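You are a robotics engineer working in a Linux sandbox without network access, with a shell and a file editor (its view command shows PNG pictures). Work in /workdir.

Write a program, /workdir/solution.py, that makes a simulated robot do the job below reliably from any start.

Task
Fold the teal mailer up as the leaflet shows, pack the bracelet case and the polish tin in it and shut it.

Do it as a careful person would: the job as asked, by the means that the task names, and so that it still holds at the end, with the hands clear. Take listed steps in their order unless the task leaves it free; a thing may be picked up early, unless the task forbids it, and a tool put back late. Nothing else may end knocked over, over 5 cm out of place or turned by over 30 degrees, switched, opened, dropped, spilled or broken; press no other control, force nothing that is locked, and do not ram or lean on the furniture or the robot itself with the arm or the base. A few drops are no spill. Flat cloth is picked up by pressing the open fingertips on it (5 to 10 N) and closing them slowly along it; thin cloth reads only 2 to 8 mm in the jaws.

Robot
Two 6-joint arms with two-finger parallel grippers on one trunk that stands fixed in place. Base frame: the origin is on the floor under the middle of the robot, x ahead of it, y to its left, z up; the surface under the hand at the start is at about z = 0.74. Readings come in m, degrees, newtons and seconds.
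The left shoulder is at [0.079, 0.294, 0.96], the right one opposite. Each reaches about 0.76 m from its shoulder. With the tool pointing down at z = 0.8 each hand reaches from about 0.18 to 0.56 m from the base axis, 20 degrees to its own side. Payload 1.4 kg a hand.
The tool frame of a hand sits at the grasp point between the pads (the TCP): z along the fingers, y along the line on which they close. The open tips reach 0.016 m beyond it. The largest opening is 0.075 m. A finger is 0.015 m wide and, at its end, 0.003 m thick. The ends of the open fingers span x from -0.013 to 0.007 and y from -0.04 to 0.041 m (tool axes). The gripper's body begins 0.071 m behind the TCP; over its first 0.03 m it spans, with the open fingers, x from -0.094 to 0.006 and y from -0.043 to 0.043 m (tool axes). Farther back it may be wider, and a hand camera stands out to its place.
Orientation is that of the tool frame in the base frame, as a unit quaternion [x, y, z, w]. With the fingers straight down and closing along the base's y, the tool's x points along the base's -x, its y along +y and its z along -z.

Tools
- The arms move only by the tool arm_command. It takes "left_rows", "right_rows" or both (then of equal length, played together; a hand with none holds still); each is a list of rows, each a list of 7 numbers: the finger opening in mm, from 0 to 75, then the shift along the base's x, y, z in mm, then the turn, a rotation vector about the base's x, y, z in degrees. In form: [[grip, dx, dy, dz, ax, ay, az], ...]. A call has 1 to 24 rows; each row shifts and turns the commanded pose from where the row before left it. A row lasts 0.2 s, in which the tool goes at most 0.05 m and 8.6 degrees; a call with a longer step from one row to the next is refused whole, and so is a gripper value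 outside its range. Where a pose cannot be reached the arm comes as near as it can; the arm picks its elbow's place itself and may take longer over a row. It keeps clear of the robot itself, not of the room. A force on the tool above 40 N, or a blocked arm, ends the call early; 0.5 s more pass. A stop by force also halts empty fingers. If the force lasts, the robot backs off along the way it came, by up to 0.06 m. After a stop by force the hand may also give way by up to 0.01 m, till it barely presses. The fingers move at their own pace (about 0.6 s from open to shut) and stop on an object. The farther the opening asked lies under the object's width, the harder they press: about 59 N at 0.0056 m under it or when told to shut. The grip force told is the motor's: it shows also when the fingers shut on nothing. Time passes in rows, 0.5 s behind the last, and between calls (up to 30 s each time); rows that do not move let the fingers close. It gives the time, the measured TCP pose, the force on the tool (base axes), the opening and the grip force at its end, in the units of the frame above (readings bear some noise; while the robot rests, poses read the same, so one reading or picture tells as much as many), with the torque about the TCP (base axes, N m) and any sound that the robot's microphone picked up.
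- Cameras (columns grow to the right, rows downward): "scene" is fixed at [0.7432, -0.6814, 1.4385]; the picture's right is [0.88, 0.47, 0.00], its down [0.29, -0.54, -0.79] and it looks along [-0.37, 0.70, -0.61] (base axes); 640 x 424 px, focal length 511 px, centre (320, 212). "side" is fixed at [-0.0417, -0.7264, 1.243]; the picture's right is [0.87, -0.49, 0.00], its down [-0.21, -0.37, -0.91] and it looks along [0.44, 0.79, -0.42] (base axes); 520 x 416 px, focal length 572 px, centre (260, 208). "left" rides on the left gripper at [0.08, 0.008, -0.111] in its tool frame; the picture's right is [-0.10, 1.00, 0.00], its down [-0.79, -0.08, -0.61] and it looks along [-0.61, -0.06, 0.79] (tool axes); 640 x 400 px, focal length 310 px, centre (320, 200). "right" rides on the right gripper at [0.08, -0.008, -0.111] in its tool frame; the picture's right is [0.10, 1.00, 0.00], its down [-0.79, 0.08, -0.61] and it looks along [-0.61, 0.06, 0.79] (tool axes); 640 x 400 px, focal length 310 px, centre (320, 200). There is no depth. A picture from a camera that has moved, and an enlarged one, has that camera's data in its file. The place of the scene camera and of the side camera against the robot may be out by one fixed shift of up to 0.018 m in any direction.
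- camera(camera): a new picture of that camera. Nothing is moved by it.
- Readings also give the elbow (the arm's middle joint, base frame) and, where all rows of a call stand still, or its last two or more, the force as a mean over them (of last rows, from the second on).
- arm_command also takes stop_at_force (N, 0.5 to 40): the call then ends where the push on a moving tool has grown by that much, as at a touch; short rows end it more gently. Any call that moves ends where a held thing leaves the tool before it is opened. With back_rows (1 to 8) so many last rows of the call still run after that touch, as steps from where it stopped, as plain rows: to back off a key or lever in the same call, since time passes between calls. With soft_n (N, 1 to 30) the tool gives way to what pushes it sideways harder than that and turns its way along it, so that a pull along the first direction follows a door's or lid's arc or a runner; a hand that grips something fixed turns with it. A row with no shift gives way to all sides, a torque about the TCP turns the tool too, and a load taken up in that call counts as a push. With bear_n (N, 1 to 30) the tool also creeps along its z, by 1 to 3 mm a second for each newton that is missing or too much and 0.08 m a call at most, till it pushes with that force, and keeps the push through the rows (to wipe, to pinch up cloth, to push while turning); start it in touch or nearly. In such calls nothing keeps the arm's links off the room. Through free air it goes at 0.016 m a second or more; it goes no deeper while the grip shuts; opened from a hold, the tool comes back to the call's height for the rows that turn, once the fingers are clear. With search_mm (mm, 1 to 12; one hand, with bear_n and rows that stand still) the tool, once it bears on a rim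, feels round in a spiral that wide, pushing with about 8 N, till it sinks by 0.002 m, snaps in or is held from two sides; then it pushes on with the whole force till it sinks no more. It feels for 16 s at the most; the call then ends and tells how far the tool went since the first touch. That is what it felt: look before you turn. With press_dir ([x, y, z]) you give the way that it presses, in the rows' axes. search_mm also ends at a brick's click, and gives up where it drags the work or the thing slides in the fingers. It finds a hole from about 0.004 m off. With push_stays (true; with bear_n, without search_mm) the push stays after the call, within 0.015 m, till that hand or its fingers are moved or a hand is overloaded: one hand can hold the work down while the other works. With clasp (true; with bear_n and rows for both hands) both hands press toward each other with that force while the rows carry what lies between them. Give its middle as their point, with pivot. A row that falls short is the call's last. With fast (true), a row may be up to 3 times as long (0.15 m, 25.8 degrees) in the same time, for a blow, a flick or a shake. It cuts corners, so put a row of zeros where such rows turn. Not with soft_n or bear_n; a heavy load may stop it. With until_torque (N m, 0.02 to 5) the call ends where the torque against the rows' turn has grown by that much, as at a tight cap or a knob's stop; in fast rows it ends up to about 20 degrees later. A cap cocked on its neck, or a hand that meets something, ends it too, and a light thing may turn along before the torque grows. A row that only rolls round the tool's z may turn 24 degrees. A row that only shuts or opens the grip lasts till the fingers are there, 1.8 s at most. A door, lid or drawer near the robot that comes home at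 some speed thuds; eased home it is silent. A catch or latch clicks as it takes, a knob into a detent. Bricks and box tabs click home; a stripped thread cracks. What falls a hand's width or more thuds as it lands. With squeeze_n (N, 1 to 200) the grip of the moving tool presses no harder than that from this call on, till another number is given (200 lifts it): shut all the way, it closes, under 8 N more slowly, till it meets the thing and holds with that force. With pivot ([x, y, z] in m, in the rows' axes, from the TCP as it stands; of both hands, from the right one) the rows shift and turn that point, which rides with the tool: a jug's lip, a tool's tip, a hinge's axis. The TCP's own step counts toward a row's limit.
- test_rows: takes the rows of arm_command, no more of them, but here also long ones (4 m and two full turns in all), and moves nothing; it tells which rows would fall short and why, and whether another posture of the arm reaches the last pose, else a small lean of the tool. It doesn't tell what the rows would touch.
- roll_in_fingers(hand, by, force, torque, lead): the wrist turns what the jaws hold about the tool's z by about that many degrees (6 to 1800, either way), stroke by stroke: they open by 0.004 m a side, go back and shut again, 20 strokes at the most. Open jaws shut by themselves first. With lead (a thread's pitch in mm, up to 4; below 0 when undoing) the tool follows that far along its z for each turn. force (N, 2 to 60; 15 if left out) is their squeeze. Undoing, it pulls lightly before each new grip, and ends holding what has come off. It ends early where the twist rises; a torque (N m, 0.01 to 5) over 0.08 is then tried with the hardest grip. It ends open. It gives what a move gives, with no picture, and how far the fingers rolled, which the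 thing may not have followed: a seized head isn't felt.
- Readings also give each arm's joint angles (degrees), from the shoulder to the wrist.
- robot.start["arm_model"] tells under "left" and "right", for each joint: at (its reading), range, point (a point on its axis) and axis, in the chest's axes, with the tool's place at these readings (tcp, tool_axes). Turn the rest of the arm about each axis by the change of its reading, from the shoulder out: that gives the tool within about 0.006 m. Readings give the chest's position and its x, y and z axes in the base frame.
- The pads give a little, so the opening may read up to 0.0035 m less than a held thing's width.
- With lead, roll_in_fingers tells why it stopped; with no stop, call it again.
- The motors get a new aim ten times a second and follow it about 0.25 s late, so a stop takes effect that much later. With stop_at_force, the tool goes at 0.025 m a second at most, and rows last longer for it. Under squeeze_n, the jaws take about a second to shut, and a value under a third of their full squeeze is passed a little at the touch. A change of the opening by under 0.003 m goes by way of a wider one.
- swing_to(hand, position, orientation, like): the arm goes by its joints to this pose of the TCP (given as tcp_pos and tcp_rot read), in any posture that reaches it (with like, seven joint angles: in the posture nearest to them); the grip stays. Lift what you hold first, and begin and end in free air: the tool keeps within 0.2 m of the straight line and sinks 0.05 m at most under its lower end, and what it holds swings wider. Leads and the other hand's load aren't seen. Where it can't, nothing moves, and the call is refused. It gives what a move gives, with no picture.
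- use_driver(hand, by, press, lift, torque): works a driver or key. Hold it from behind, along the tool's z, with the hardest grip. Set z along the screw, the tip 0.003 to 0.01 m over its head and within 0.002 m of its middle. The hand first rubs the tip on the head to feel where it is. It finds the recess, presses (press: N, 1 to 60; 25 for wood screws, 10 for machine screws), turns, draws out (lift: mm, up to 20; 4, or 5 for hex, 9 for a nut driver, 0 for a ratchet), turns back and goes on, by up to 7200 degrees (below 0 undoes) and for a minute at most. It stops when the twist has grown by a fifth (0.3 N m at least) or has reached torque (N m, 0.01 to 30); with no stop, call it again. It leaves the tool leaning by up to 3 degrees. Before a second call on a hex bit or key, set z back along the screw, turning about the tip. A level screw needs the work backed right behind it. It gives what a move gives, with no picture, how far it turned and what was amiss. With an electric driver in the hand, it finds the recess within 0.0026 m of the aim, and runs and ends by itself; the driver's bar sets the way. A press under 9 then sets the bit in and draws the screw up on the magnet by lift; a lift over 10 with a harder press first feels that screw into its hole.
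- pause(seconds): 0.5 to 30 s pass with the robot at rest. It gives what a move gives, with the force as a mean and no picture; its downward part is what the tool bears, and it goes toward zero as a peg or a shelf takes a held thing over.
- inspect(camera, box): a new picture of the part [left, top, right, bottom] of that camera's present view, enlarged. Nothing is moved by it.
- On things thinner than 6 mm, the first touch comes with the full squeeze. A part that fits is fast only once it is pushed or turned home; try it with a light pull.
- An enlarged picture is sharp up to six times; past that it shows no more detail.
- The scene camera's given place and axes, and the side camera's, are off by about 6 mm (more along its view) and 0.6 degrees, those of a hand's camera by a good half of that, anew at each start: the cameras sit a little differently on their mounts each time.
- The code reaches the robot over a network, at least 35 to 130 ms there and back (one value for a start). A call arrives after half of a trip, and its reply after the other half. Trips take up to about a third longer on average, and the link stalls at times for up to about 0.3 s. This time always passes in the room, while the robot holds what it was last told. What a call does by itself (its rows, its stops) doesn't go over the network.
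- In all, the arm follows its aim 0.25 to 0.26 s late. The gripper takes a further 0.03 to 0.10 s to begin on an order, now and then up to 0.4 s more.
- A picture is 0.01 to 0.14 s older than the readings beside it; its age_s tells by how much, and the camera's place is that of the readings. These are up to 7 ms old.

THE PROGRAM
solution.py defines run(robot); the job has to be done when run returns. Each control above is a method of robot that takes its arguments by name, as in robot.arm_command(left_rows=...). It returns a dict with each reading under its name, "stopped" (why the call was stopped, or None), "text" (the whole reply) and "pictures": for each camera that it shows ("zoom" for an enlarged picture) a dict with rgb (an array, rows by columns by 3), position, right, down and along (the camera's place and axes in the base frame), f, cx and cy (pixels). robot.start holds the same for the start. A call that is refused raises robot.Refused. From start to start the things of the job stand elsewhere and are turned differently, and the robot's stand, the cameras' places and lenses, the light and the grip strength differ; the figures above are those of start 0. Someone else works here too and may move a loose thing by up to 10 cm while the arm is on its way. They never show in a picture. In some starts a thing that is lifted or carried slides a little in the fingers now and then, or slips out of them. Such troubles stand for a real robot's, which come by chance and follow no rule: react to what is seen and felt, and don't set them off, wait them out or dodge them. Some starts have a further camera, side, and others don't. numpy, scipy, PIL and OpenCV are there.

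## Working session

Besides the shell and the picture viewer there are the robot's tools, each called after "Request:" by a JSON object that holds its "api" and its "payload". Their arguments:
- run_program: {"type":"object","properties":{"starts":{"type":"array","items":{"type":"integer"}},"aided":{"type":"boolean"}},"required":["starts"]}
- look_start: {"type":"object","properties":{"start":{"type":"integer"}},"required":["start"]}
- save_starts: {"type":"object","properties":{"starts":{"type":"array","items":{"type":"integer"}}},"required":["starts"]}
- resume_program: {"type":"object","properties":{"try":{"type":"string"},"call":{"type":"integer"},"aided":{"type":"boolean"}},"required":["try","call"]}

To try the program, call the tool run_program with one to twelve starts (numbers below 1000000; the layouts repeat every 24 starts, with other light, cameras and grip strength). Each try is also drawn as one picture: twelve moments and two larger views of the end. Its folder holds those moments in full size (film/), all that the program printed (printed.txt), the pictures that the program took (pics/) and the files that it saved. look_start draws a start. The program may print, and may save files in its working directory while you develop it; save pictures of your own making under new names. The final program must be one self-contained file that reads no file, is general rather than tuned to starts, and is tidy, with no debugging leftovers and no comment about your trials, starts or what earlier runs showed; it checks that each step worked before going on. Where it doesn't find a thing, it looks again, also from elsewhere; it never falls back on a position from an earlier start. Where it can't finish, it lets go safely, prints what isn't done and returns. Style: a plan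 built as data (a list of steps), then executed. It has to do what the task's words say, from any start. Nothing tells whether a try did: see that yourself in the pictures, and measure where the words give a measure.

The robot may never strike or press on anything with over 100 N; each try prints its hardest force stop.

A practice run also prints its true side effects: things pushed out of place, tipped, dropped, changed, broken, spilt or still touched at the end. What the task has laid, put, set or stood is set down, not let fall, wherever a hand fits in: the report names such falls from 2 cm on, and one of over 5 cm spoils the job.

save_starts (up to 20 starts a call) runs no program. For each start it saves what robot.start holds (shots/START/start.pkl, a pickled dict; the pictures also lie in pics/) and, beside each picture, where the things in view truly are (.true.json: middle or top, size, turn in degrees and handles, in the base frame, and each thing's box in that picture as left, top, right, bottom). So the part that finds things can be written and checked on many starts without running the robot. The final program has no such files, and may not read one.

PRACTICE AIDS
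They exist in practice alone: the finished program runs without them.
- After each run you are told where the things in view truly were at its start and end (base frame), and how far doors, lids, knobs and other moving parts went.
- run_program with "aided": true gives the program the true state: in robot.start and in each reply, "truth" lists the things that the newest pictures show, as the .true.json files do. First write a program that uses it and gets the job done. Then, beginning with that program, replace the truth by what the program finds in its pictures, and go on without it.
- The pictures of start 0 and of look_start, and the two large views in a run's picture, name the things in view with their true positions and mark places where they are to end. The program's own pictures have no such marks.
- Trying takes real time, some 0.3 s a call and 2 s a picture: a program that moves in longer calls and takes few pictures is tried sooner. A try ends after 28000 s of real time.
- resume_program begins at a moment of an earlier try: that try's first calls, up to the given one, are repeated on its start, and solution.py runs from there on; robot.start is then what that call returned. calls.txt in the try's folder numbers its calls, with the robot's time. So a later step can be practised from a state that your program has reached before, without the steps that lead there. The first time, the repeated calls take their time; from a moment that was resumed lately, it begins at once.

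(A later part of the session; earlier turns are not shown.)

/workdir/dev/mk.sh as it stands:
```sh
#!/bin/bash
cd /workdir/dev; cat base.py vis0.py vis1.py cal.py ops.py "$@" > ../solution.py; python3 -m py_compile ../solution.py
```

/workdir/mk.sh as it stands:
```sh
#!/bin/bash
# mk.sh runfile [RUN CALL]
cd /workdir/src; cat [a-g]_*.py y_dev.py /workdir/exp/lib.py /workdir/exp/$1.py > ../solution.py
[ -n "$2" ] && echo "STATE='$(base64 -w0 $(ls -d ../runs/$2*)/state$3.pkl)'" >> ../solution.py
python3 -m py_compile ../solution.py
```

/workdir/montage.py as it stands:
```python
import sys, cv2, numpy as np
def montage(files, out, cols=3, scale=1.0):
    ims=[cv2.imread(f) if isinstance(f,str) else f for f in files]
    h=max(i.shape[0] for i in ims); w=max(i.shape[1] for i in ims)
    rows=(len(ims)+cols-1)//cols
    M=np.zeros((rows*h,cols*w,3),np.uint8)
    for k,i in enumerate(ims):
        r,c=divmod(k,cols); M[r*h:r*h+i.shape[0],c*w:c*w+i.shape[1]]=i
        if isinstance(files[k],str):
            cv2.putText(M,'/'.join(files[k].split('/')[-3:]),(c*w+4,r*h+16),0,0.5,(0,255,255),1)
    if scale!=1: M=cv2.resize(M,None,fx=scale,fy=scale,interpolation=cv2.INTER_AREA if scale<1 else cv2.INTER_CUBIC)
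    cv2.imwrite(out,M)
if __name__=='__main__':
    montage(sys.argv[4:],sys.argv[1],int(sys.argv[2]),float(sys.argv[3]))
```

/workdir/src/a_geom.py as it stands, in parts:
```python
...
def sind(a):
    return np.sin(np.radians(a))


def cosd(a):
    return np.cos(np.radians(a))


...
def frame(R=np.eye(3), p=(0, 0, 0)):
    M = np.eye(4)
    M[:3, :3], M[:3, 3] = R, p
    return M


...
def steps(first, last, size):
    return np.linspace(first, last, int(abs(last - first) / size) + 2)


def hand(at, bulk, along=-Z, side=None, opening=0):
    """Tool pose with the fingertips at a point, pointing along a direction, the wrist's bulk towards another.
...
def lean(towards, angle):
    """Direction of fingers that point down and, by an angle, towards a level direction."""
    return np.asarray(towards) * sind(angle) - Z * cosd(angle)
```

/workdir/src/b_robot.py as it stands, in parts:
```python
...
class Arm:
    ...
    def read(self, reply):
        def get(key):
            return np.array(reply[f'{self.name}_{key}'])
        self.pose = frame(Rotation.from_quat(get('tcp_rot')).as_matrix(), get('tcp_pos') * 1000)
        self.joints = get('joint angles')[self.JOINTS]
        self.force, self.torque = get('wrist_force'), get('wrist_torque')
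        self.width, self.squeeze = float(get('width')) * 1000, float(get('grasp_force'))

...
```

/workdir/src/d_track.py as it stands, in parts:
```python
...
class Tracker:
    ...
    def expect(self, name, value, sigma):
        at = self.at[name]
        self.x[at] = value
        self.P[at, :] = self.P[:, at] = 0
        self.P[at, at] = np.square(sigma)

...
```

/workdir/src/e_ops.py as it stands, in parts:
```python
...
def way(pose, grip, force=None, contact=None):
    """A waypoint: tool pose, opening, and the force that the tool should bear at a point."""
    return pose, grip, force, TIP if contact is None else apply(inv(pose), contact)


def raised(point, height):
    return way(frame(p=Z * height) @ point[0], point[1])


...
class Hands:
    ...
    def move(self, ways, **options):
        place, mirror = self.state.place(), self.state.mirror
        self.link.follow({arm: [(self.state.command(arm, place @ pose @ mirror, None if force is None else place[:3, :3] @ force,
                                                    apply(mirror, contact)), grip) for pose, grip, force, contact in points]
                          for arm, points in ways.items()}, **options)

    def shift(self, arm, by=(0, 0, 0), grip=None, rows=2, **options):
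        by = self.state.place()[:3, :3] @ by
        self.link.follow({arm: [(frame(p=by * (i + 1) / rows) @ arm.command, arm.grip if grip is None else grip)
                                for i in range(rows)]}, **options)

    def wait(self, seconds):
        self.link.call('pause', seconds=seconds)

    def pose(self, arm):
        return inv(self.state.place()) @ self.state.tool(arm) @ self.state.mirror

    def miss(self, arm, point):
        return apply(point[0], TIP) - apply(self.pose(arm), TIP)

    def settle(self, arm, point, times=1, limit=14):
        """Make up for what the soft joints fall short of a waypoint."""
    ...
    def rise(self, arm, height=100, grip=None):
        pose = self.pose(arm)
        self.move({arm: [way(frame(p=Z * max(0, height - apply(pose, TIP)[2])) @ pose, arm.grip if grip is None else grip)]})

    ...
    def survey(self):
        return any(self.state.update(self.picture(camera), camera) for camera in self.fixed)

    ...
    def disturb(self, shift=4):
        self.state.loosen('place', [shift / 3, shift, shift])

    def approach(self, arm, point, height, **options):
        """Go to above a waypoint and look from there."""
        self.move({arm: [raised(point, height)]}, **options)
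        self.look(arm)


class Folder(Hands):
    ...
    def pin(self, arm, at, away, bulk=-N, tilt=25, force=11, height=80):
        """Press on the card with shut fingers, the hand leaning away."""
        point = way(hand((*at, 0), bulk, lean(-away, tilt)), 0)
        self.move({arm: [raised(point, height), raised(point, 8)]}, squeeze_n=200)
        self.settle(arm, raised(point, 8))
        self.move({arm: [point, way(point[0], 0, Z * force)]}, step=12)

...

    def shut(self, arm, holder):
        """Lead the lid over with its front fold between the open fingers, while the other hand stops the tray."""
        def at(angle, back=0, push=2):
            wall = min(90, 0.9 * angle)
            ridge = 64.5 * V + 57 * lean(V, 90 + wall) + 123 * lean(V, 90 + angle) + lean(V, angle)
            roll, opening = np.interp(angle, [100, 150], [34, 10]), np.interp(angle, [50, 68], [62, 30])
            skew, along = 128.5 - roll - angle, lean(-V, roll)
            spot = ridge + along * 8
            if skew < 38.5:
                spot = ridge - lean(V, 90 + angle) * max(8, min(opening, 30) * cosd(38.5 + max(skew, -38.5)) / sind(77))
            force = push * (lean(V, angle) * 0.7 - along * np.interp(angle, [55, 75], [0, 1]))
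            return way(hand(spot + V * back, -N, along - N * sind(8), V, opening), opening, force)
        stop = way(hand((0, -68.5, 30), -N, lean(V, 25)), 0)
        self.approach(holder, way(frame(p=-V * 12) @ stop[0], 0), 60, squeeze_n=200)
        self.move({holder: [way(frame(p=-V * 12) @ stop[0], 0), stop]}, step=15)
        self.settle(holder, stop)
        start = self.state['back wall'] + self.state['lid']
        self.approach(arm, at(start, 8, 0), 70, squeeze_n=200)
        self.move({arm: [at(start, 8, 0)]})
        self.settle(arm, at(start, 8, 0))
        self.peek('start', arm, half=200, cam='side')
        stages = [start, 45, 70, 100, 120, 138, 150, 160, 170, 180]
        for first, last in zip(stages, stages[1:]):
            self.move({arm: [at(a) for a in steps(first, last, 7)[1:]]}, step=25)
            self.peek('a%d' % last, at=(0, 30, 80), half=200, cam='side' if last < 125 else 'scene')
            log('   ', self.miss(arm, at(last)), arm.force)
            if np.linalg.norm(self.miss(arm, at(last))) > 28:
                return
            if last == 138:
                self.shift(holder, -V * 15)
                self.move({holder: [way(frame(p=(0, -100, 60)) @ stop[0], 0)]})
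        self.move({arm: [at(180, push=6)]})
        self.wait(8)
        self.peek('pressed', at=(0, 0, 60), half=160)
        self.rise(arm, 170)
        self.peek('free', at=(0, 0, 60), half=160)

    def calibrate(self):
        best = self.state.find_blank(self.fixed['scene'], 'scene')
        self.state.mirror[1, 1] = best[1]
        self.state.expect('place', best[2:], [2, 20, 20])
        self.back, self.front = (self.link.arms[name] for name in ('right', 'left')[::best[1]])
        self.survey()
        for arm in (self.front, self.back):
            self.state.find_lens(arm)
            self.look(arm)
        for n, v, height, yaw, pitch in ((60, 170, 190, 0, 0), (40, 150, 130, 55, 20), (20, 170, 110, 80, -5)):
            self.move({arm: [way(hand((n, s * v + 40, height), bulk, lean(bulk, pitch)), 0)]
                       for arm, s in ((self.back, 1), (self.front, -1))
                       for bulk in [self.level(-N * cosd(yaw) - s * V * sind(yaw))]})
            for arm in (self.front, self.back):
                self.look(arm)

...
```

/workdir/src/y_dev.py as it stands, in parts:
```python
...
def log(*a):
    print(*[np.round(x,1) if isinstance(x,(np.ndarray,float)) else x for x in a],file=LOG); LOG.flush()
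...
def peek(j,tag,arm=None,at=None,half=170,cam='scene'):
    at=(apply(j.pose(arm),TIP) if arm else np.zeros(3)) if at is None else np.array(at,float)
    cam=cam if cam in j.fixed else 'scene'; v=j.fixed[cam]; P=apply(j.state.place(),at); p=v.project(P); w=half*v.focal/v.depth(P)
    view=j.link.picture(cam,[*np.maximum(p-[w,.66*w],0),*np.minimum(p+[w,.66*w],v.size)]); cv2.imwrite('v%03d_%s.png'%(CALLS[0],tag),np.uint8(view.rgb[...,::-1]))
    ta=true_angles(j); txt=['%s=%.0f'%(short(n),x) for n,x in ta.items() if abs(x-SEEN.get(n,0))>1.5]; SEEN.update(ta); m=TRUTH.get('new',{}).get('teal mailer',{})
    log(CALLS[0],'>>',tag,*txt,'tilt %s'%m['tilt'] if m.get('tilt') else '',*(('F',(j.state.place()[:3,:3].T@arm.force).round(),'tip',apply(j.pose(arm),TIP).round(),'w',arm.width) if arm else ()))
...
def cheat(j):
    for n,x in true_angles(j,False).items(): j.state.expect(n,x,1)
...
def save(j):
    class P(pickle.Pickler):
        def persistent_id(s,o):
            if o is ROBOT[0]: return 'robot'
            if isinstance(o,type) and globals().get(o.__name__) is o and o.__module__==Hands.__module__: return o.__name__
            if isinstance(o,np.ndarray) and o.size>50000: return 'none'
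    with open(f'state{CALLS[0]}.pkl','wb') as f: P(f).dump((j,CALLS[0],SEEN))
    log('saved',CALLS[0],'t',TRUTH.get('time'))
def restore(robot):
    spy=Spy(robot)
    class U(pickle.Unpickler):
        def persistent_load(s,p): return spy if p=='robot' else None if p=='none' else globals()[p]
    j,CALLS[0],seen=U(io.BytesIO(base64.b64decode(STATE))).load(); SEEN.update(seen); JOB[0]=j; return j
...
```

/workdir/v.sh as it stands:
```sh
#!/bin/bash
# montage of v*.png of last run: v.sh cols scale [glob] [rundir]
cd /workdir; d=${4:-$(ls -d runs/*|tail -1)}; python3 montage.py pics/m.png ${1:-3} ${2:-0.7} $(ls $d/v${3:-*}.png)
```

View /workdir/pics/m.png

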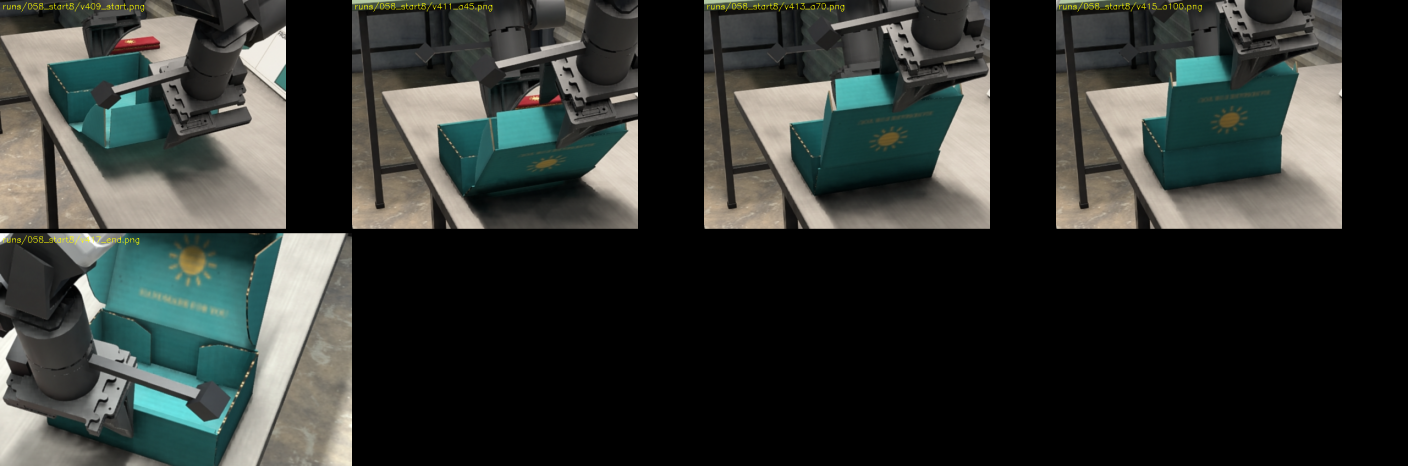

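```bash
cd /workdir; python3 - <<'E'
s=open('src/e_ops.py').read()
s=s.replace("np.interp(angle, [50, 68], [62, 30])","np.interp(angle, [92, 110], [70, 30])")
s=s.replace("57 * lean(V, 90 + wall) + 123 * lean(V, 90 + angle)","57 * lean(V, 90 + wall) + np.interp(angle, [40, 70, 105, 120], [123, 127, 127, 123]) * lean(V, 90 + angle)")
s=s.replace("np.interp(angle, [55, 75], [0, 1])","np.interp(angle, [115, 135], [0, 1])")
a=s.index("        stop = way(hand((0, -68.5, 30)"); b=s.index("        start = self.state['back wall'] + self.state['lid']")
s=s[:a]+'''
        def astride(clear, opening, height=32):
            return way(hand((0, -59 + clear, height), -N, lean(V, 30), V, opening), opening)
        self.approach(holder, astride(12, 46), 70, squeeze_n=200)
        self.move({holder: [astride(12, 46)]})
        self.settle(holder, astride(12, 46))
        self.move({holder: [astride(1, 20)] * 3})
'''+s[b:]
s=s.replace("""                self.shift(holder, -V * 15)
                self.move({holder: [way(frame(p=(0, -100, 60)) @ stop[0], 0)]})
""","""                self.move({holder: [astride(2, 30, 45), astride(-2, 30, 66), astride(-40, 30, 80), astride(-110, 30, 110)]}, step=20)
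                self.peek('left', at=(0, 30, 80), half=200)
""").replace("stages = [start, 45, 70, 100, 120, 138,","stages = [start, 70, 100, 120, 138,")
open('src/e_ops.py','w').write(s)
E
./mk.sh b 056 399
```

```text
(no output)
```

Request:
{"api": "resume_program", "payload": {"try": "056_start8", "call": 399, "aided": true}}

```text
start 8: the program ran to its end; ended at 605 s after 21 calls; force stops 0; side effects: post mailer front is still touched; post mailer inner is still touched; post mailer lid is still touched; post mailer flap is still touched; picture: runs/059_start8/film.png
truly, at the start (base frame, m): teal mailer middle [0.421, 0.046, 0.741], turned 167.0 degrees; bracelet case middle [0.548, 0.357, 0.748], turned -2.0 degrees; teal mailer inside top [0.421, 0.045, 0.742], turned 167.0 degrees; polish tin middle [0.363, -0.313, 0.748], turned 94.0 degrees; teal mailer right front ear middle [0.331, 0.161, 0.741], turned to -0.0 degrees (shut 90.0, open 0.0); teal mailer right lid wing middle [0.277, -0.111, 0.741], turned to 0.0 degrees (shut 90.0, open 0.0); teal mailer right back ear middle [0.289, -0.017, 0.741], turned to 0.0 degrees (shut 90.0, open 0.0); teal mailer right side middle [0.309, 0.072, 0.741], turned to -0.0 degrees (shut 90.0, open 0.0); teal mailer lid middle [0.379, -0.132, 0.741], turned to -0.0 degrees (shut 90.0, open 0.0); teal mailer back wall middle [0.399, -0.045, 0.741], turned to -0.0 degrees (shut 90.0, open 0.0); teal mailer front wall middle [0.442, 0.137, 0.741], turned to -0.0 degrees (shut 90.0, open 0.0); teal mailer wall top middle [0.449, 0.167, 0.741], turned to -0.0 degrees (shut 90.0, open 0.0); teal mailer inner wall middle [0.456, 0.196, 0.741], turned to -0.0 degrees (shut 90.0, open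 0.0); teal mailer lid flap middle [0.359, -0.215, 0.741], turned to -0.0 degrees (shut 90.0, open 0.0); teal mailer left lid wing middle [0.479, -0.159, 0.741], turned to 0.0 degrees (shut 90.0, open 0.0); teal mailer left back ear middle [0.511, -0.069, 0.741], turned to 0.0 degrees (shut 90.0, open 0.0)
truly, at the end (base frame, m): teal mailer middle [0.413, 0.147, 0.745], turned 180.0 degrees; bracelet case middle [0.548, 0.357, 0.748], turned -2.0 degrees; teal mailer inside top [0.413, 0.146, 0.746], turned 180.0 degrees; polish tin middle [0.363, -0.313, 0.748], turned 94.0 degrees; teal mailer inner wall middle [0.413, 0.208, 0.77], turned to 89.9 degrees (shut 90.0, open 0.0); teal mailer front wall middle [0.413, 0.213, 0.77], turned to 89.5 degrees (shut 90.0, open 0.0); teal mailer lid middle [0.412, 0.074, 0.866], turned to -16.0 degrees (shut 90.0, open 0.0); teal mailer wall top middle [0.413, 0.213, 0.798], turned to 89.3 degrees (shut 90.0, open 0.0); teal mailer lid flap middle [0.412, 0.083, 0.914], turned to 130.5 degrees (shut 90.0, open 0.0); teal mailer right lid wing middle [0.334, 0.094, 0.873], turned to 102.4 degrees (shut 90.0, open 0.0); teal mailer back wall middle [0.412, 0.084, 0.778], turned to 90.5 degrees (shut 90.0, open 0.0); teal mailer left lid wing middle [0.503, 0.092, 0.873], turned to 66.7 degrees (shut 90.0, open 0.0); teal mailer right back ear middle [0.355, 0.087, 0.777], turned to 90.3 degrees (shut 90.0, open 0.0); teal mailer left side middle [0.499, 0.148, 0.774], turned to 89.2 degrees (shut 90.0, open 0.0); teal mailer left back ear middle [0.469, 0.086, 0.778], turned to 90.4 degrees (shut 90.0, open 0.0); teal mailer right side middle [0.326, 0.149, 0.773], turned to 89.2 degrees (shut 90.0, open 0.0)
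truly, parts that move: teal mailer right front ear turns from 90 (shut) to 0 (open) degrees: -0 at the start, -0 to 89.6 on the way, 89.6 at the end; teal mailer right lid wing turns from 90 (shut) to 0 (open) degrees: 0 at the start, 0 to 102.5 on the way, 102.4 at the end; teal mailer right back ear turns from 90 (shut) to 0 (open) degrees: 0 at the start, 0 to 90.3 on the way, 90.3 at the end; teal mailer right side turns from 90 (shut) to 0 (open) degrees: -0 at the start, -0 to 89.6 on the way, 89.2 at the end; teal mailer lid turns from 90 (shut) to 0 (open) degrees: -0 at the start, -40 to 3.8 on the way, -16 at the end; teal mailer back wall turns from 90 (shut) to 0 (open) degrees: -0 at the start, -0 to 90.5 on the way, 90.5 at the end; teal mailer front wall turns from 90 (shut) to 0 (open) degrees: -0 at the start, -0 to 89.5 on the way, 89.5 at the end; teal mailer wall top turns from 90 (shut) to 0 (open) degrees: -0 at the start, -0 to 89.4 on the way, 89.3 at the end
```

```bash
cd /workdir; cat runs/059_start8/log.txt | sed 's/ B\[.*//' | cut -c1-200; ./v.sh 5 0.45
```

```text
400 scene 0.88 flap=103/103~0
402 left 0.94
407 right 0.00
410 >> start lid=-3 tilt 7 F [-1. -0.  1.] tip [ -0. 213.  59.] w 70.5
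412 >> a70 lid=4 bw=34 tilt 20
    [-3.2  0.3 -2.1] [-6.5 -4.6 -1.3]
414 >> a100 lid=-27 flap=118 bw=67 fbe=88 tilt 25
    [ -3.3 -10.8   2.4] [-7.2 -8.6  0. ]
416 >> a120 lid=-40 flap=129 bw=90 nbe=90 fbe=90 tilt 16
    [ -4.7 -23.8   5. ] [ -6.7 -11.4  -0.6]
  [417] right hand out of reach, approached as far as the arm can: row 3 (row 3: the arm can't take that pose from this posture; short by 0.004 m and 1.0 degrees)
418 >> a138 lid=-18 tilt 6
    [ -8.9 -48.3  13. ] [ 2.  -5.6  4.1]
420 >> end lid=-16 tilt 4
saved 420 t 604.7
```

View /workdir/pics/m.png

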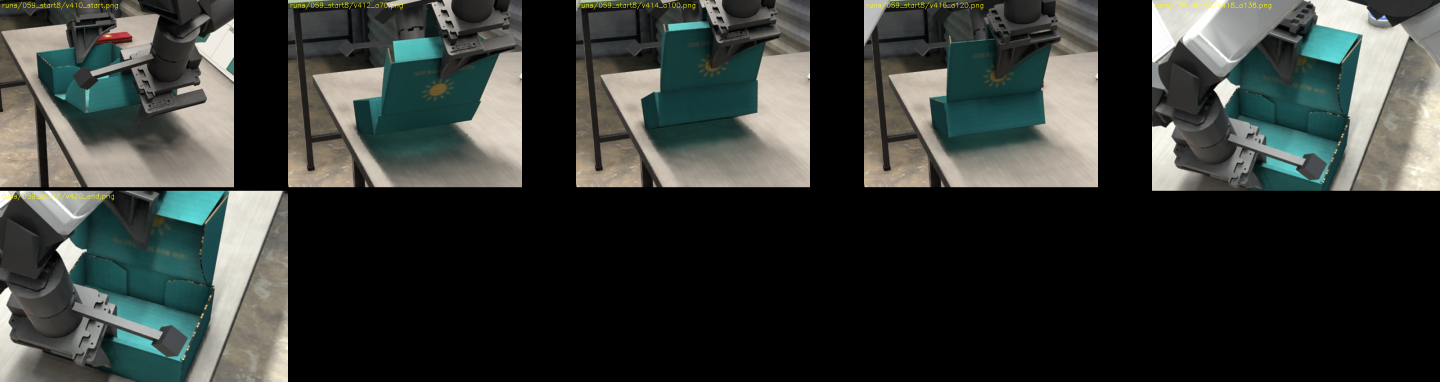

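```bash
cd /workdir
python3 - <<'E'
s=open('src/e_ops.py').read()
a=s.index("    def shut("); b=s.index("    def calibrate(")
s=s[:a]+'''    def raise_lid(self, arm):
        """Lead the back wall up against the ears with a fingertip behind the lid."""
        def at(wall, lid, back=0, push=0):
            face = lean(V, wall + lid)
            spot = 64.5 * V + 57 * lean(V, 90 + wall) + 104 * lean(V, 90 + wall + lid) + face * (1 + 2.5 * sind(wall + lid)) + V * back
            return way(hand(spot + Z * max(0, 5 - spot[2]), -N, lean(-V, 34) - N * sind(8)), 0, face * push)
        self.approach(arm, at(0, 0, 45), 110, squeeze_n=200)
        self.move({arm: [at(0, 0, 45)]})
        self.settle(arm, at(0, 0, 45))
        self.move({arm: [at(0, 0, 5)]}, step=20)
        self.move({arm: [at(a, a / 9, push=1.5) for a in np.linspace(8, 90, 10)] + [at(90, 24, push=2)]}, step=25)
        self.wait(6)
        self.peek('up', arm, half=260, cam='side')
        self.move({arm: [at(90, 10)] + [at(a, 8) for a in (75, 60, 45)] + [at(45, 8, 35), raised(at(45, 8, 35), 70)]})
        self.state.expect('back wall', 48, 5)
        self.state.expect('lid', 7, 4)

    def shut(self, arm, holder):
        """Lead the lid over with its front fold between the open fingertips, while the other hand stops the tray."""
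        def at(angle, clear=0, push=2):
            wall = min(90, angle - np.interp(angle, [55, 75], [self.state['lid'], 20]))
            ridge = 64.5 * V + 57 * lean(V, 90 + wall) + 123 * lean(V, 90 + angle) + lean(V, angle)
            roll = np.interp(angle, [100, 150], [34, 10])
            along, skew = lean(-V, roll), np.clip(128.5 - roll - angle, -38.5, 38.5)
            spot = ridge - lean(V, 90 + angle) * 30 * cosd(38.5 + skew) / sind(77) - along * clear + V * clear / 3
            force = push * (lean(V, angle) * 0.7 - along * np.interp(angle, [110, 135], [0, 1]))
            return way(hand(spot, -N, along - N * sind(8), V, 30), 30, force)
        stop = way(hand((0, -68.5, 30), -N, lean(V, 25)), 0)
        self.approach(holder, way(frame(p=-V * 12) @ stop[0], 0), 60, squeeze_n=200)
        self.move({holder: [way(frame(p=-V * 12) @ stop[0], 0), stop]}, step=15)
        self.settle(holder, stop)
        self.approach(arm, at(self.state['back wall'] + self.state['lid'], 15, 0), 30, squeeze_n=200)
        start = self.state['back wall'] + self.state['lid']
        self.move({arm: [at(start, 15, 0), at(start, 0, 0)]}, step=15)
        self.peek('start', arm, half=200, cam='side')
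        stages = [start, 80, 100, 120, 138, 150, 160, 170, 180]
        for first, last in zip(stages, stages[1:]):
            self.move({arm: [at(a) for a in steps(first, last, 7)[1:]]}, step=25)
            self.peek('a%d' % last, at=(0, 30, 80), half=200, cam='side' if last < 125 else 'scene')
            log('   ', self.miss(arm, at(last)), arm.force)
            if np.linalg.norm(self.miss(arm, at(last))) > 28:
                return
            if last == 138:
                self.move({holder: [way(frame(p=p) @ stop[0], 0) for p in ((0, -20, 0), (0, -120, 60))]}, step=20)
                self.peek('left', at=(0, 30, 80), half=200)
        self.move({arm: [at(180, push=6)]})
        self.wait(8)
        self.peek('pressed', at=(0, 0, 60), half=160)
        self.rise(arm, 170)
        self.peek('free', at=(0, 0, 60), half=160)

'''+s[b:]
open('src/e_ops.py','w').write(s)
E
cat > exp/b.py <<'E'
def run(robot):
    j=restore(robot); a,h=j.front,j.back; cheat(j); j.state.expect('flap',103,2); j.state.expect('far wing',67,2)
    j.pin(a,(20,20),-V,tilt=35,force=7,height=110); j.disturb(8); j.survey(); j.raise_lid(h)
    j.move({a:[way(j.pose(a)@frame(p=-Z*d),0) for d in(10,140)]}); j.disturb(6); j.survey(); save(j)
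    j.shut(h,a); j.wait(10); j.peek('end',at=(0,0,60)); save(j)
E
./mk.sh b 056 399
```

```text
(no output)
```

Request:
{"api": "resume_program", "payload": {"try": "056_start8", "call": 399, "aided": true}}

```text
start 8: the program ran to its end; ended at 631 s after 36 calls; force stops 0; side effects: post mailer lid is still touched; post mailer flap is still touched; picture: runs/060_start8/film.png
truly, at the start (base frame, m): teal mailer middle [0.421, 0.046, 0.741], turned 167.0 degrees; bracelet case middle [0.548, 0.357, 0.748], turned -2.0 degrees; teal mailer inside top [0.421, 0.045, 0.742], turned 167.0 degrees; polish tin middle [0.363, -0.313, 0.748], turned 94.0 degrees; teal mailer right front ear middle [0.331, 0.161, 0.741], turned to -0.0 degrees (shut 90.0, open 0.0); teal mailer right lid wing middle [0.277, -0.111, 0.741], turned to 0.0 degrees (shut 90.0, open 0.0); teal mailer right back ear middle [0.289, -0.017, 0.741], turned to 0.0 degrees (shut 90.0, open 0.0); teal mailer right side middle [0.309, 0.072, 0.741], turned to -0.0 degrees (shut 90.0, open 0.0); teal mailer lid middle [0.379, -0.132, 0.741], turned to -0.0 degrees (shut 90.0, open 0.0); teal mailer back wall middle [0.399, -0.045, 0.741], turned to -0.0 degrees (shut 90.0, open 0.0); teal mailer front wall middle [0.442, 0.137, 0.741], turned to -0.0 degrees (shut 90.0, open 0.0); teal mailer wall top middle [0.449, 0.167, 0.741], turned to -0.0 degrees (shut 90.0, open 0.0); teal mailer inner wall middle [0.456, 0.196, 0.741], turned to -0.0 degrees (shut 90.0, open 0.0); teal mailer lid flap middle [0.359, -0.215, 0.741], turned to -0.0 degrees (shut 90.0, open 0.0); teal mailer left lid wing middle [0.479, -0.159, 0.741], turned to 0.0 degrees (shut 90.0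, open 0.0); teal mailer left back ear middle [0.511, -0.069, 0.741], turned to 0.0 degrees (shut 90.0, open 0.0)
truly, at the end (base frame, m): teal mailer middle [0.415, 0.131, 0.741], turned -179.0 degrees; bracelet case middle [0.548, 0.357, 0.748], turned -2.0 degrees; teal mailer inside top [0.415, 0.13, 0.742], turned -179.0 degrees; polish tin middle [0.363, -0.313, 0.748], turned 94.0 degrees; teal mailer lid flap middle [0.415, 0.165, 0.86], turned to 110.4 degrees (shut 90.0, open 0.0); teal mailer lid middle [0.415, 0.111, 0.84], turned to 45.6 degrees (shut 90.0, open 0.0); teal mailer right lid wing middle [0.337, 0.127, 0.828], turned to 102.4 degrees (shut 90.0, open 0.0); teal mailer wall top middle [0.414, 0.194, 0.798], turned to 89.4 degrees (shut 90.0, open 0.0); teal mailer left lid wing middle [0.512, 0.125, 0.831], turned to 47.1 degrees (shut 90.0, open 0.0); teal mailer inner wall middle [0.414, 0.191, 0.77], turned to 89.9 degrees (shut 90.0, open 0.0); teal mailer front wall middle [0.414, 0.196, 0.77], turned to 89.5 degrees (shut 90.0, open 0.0); teal mailer back wall middle [0.416, 0.067, 0.77], turned to 90.4 degrees (shut 90.0, open 0.0); teal mailer right side middle [0.329, 0.13, 0.77], turned to 89.2 degrees (shut 90.0, open 0.0); teal mailer left side middle [0.501, 0.132, 0.77], turned to 89.2 degrees (shut 90.0, open 0.0); teal mailer right back ear middle [0.359, 0.068, 0.77], turned to 90.0 degrees (shut 90.0, open 0.0); teal mailer left back ear middle [0.473, 0.07, 0.77], turned to 90.0 degrees (shut 90.0, open 0.0)
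truly, parts that move: teal mailer right front ear turns from 90 (shut) to 0 (open) degrees: -0 at the start, -0 to 89.6 on the way, 89.6 at the end; teal mailer right lid wing turns from 90 (shut) to 0 (open) degrees: 0 at the start, 0 to 102.5 on the way, 102.4 at the end; teal mailer right back ear turns from 90 (shut) to 0 (open) degrees: 0 at the start, 0 to 91.5 on the way, 90 at the end; teal mailer right side turns from 90 (shut) to 0 (open) degrees: -0 at the start, -0 to 89.6 on the way, 89.2 at the end; teal mailer lid turns from 90 (shut) to 0 (open) degrees: -0 at the start, -0.2 to 45.6 on the way, 45.6 at the end; teal mailer back wall turns from 90 (shut) to 0 (open) degrees: -0 at the start, -0 to 90.5 on the way, 90.4 at the end; teal mailer front wall turns from 90 (shut) to 0 (open) degrees: -0 at the start, -0 to 90.4 on the way, 89.5 at the end; teal mailer wall top turns from 90 (shut) to 0 (open) degrees: -0 at the start, -0 to 89.4 on the way, 89.4 at the end
```

```bash
cd /workdir; cat runs/060_start8/log.txt | sed 's/ B\[.*//' | cut -c1-200; ./v.sh 5 0.45
```

```text
403 scene 0.89 flap=103/103~2
405 right 0.93
410 >> up lid=24 bw=90 nbe=90 fbe=90 tilt 1 F [ 2.  3. -0.] tip [  2.  24. 152.] w 0.0
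413 scene 0.94 lid=10/2~2 nbe=86/85~0 fbe=86/85~0 fw=67/62~1
saved 413 t 602.3
415 left 0.87
419 right 0.83
421 >> start flap=108  F [-0.  1.  2.] tip [ -2. 175. 132.] w 30.0
423 >> a80 flap=106 lid=14 fbe=88 nbe=88 
    [-1.6  1.7 -3.5] [-7.4 -4.3 -0.5]
425 >> a100 flap=113 lid=16 bw=83 
    [-0.4  1.4 -1.5] [-7.2 -4.6 -0.6]
427 >> a120 flap=110 lid=33 bw=90 
    [-0.1  4.9 -0.9] [-7.3 -7.8 -1.2]
  [428] right hand out of reach, approached as far as the arm can: row 3 (row 3: the arm can't take that pose from this posture; short by 0.008 m and 2.0 degrees)
429 >> a138 lid=38 fw=65 tilt 3
    [-4.7 -8.1 -9.2] [-3.2 -4.2  5. ]
431 >> left lid=40 fw=59 nbe=92 fbe=93 
  [432] right hand out of reach, approached as far as the arm can: row 1 (row 1: the arm can't take that pose from this posture; short by 0.017 m and 2.0 degrees)
433 >> a150 fw=56 
    [  0.8 -12.6 -30.4] [-0.6 -0.9  3.9]
435 >> end lid=46 fw=47 
saved 435 t 630.9
```

View /workdir/pics/m.png

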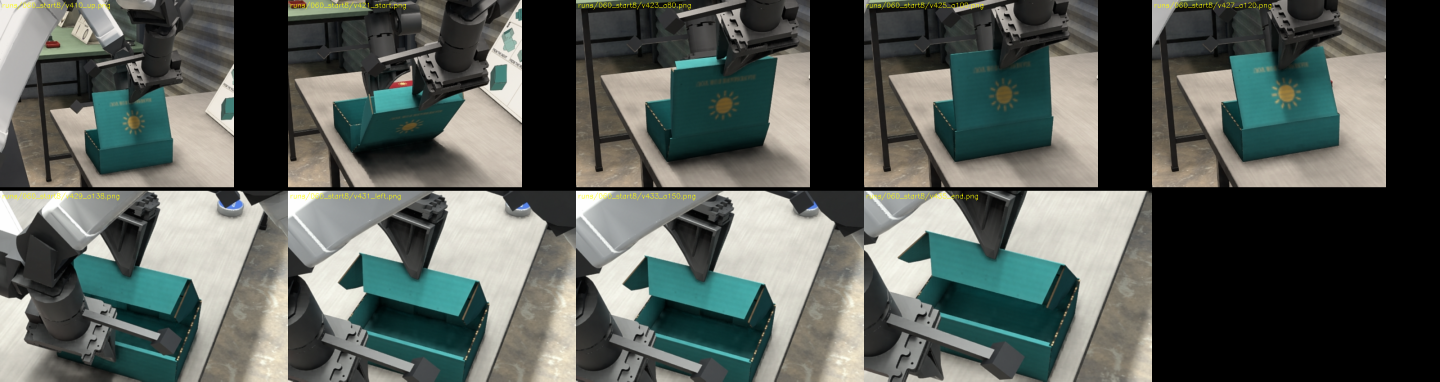

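```bash
cd /workdir; wc src/*.py exp/*.py; cat mk.sh r.sh dat.sh v.sh
```

```text
   80   312  2166 src/a_geom.py
  128   650  5820 src/b_robot.py
  176  1243  9595 src/c_card.py
  229  1469 12491 src/d_track.py
  380  2505 20431 src/e_ops.py
   93   386  6106 src/y_dev.py
    2     5    54 exp/a.py
    5    23   388 exp/b.py
   25    91  1411 exp/lib.py
 1118  6684 58462 total
#!/bin/bash
# mk.sh runfile [RUN CALL]
cd /workdir/src; cat [a-g]_*.py y_dev.py /workdir/exp/lib.py /workdir/exp/$1.py > ../solution.py
[ -n "$2" ] && echo "STATE='$(base64 -w0 $(ls -d ../runs/$2*)/state$3.pkl)'" >> ../solution.py
python3 -m py_compile ../solution.py
#!/bin/bash
# r.sh [FROM [pattern]] : short log of all starts of the last run
cd /workdir; n=$(ls -d runs/*|tail -1|cut -c6-8)
for d in runs/$n*; do echo "== $d"; awk -v f=${1:-0} '{c=$1; gsub(/[^0-9]/,"",c); if(c!="")k=c+0; if(k>=f)print}' $d/log.txt | grep -E "${2:->>|scan|^  \[|saved| 0\.00 |!!}" | sed 's/ B\[.*//; s/  */ /g' | cut -c1-170; done
#!/bin/bash
cd /workdir; python3 - $1 $2 ${3:-$(ls -d runs/*|tail -1)} <<'Q'
import numpy as np,sys
np.set_printoptions(precision=0,suppress=True,linewidth=200)
for l in open(sys.argv[3]+'/data.txt'):
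    n,side,cmd,pose,q,F,tq,tip,w,sq=eval(l); cmd,pose=np.array(cmd),np.array(pose); t=lambda M:M[:3,3]+16*M[:3,2]
    if int(sys.argv[1])<=n<=int(sys.argv[2]): print(n,side[0],'tip',np.array(tip),'lag',t(cmd)-t(pose),'q',np.array(q),'F',np.array(F),'T',np.array(tq)*10,'w %.1f %.0f'%(w,sq))
Q
#!/bin/bash
# montage of v*.png of last run: v.sh cols scale [glob] [rundir]
cd /workdir; d=${4:-$(ls -d runs/*|tail -1)}; python3 montage.py pics/m.png ${1:-3} ${2:-0.7} $(ls $d/v${3:-*}.png)
```

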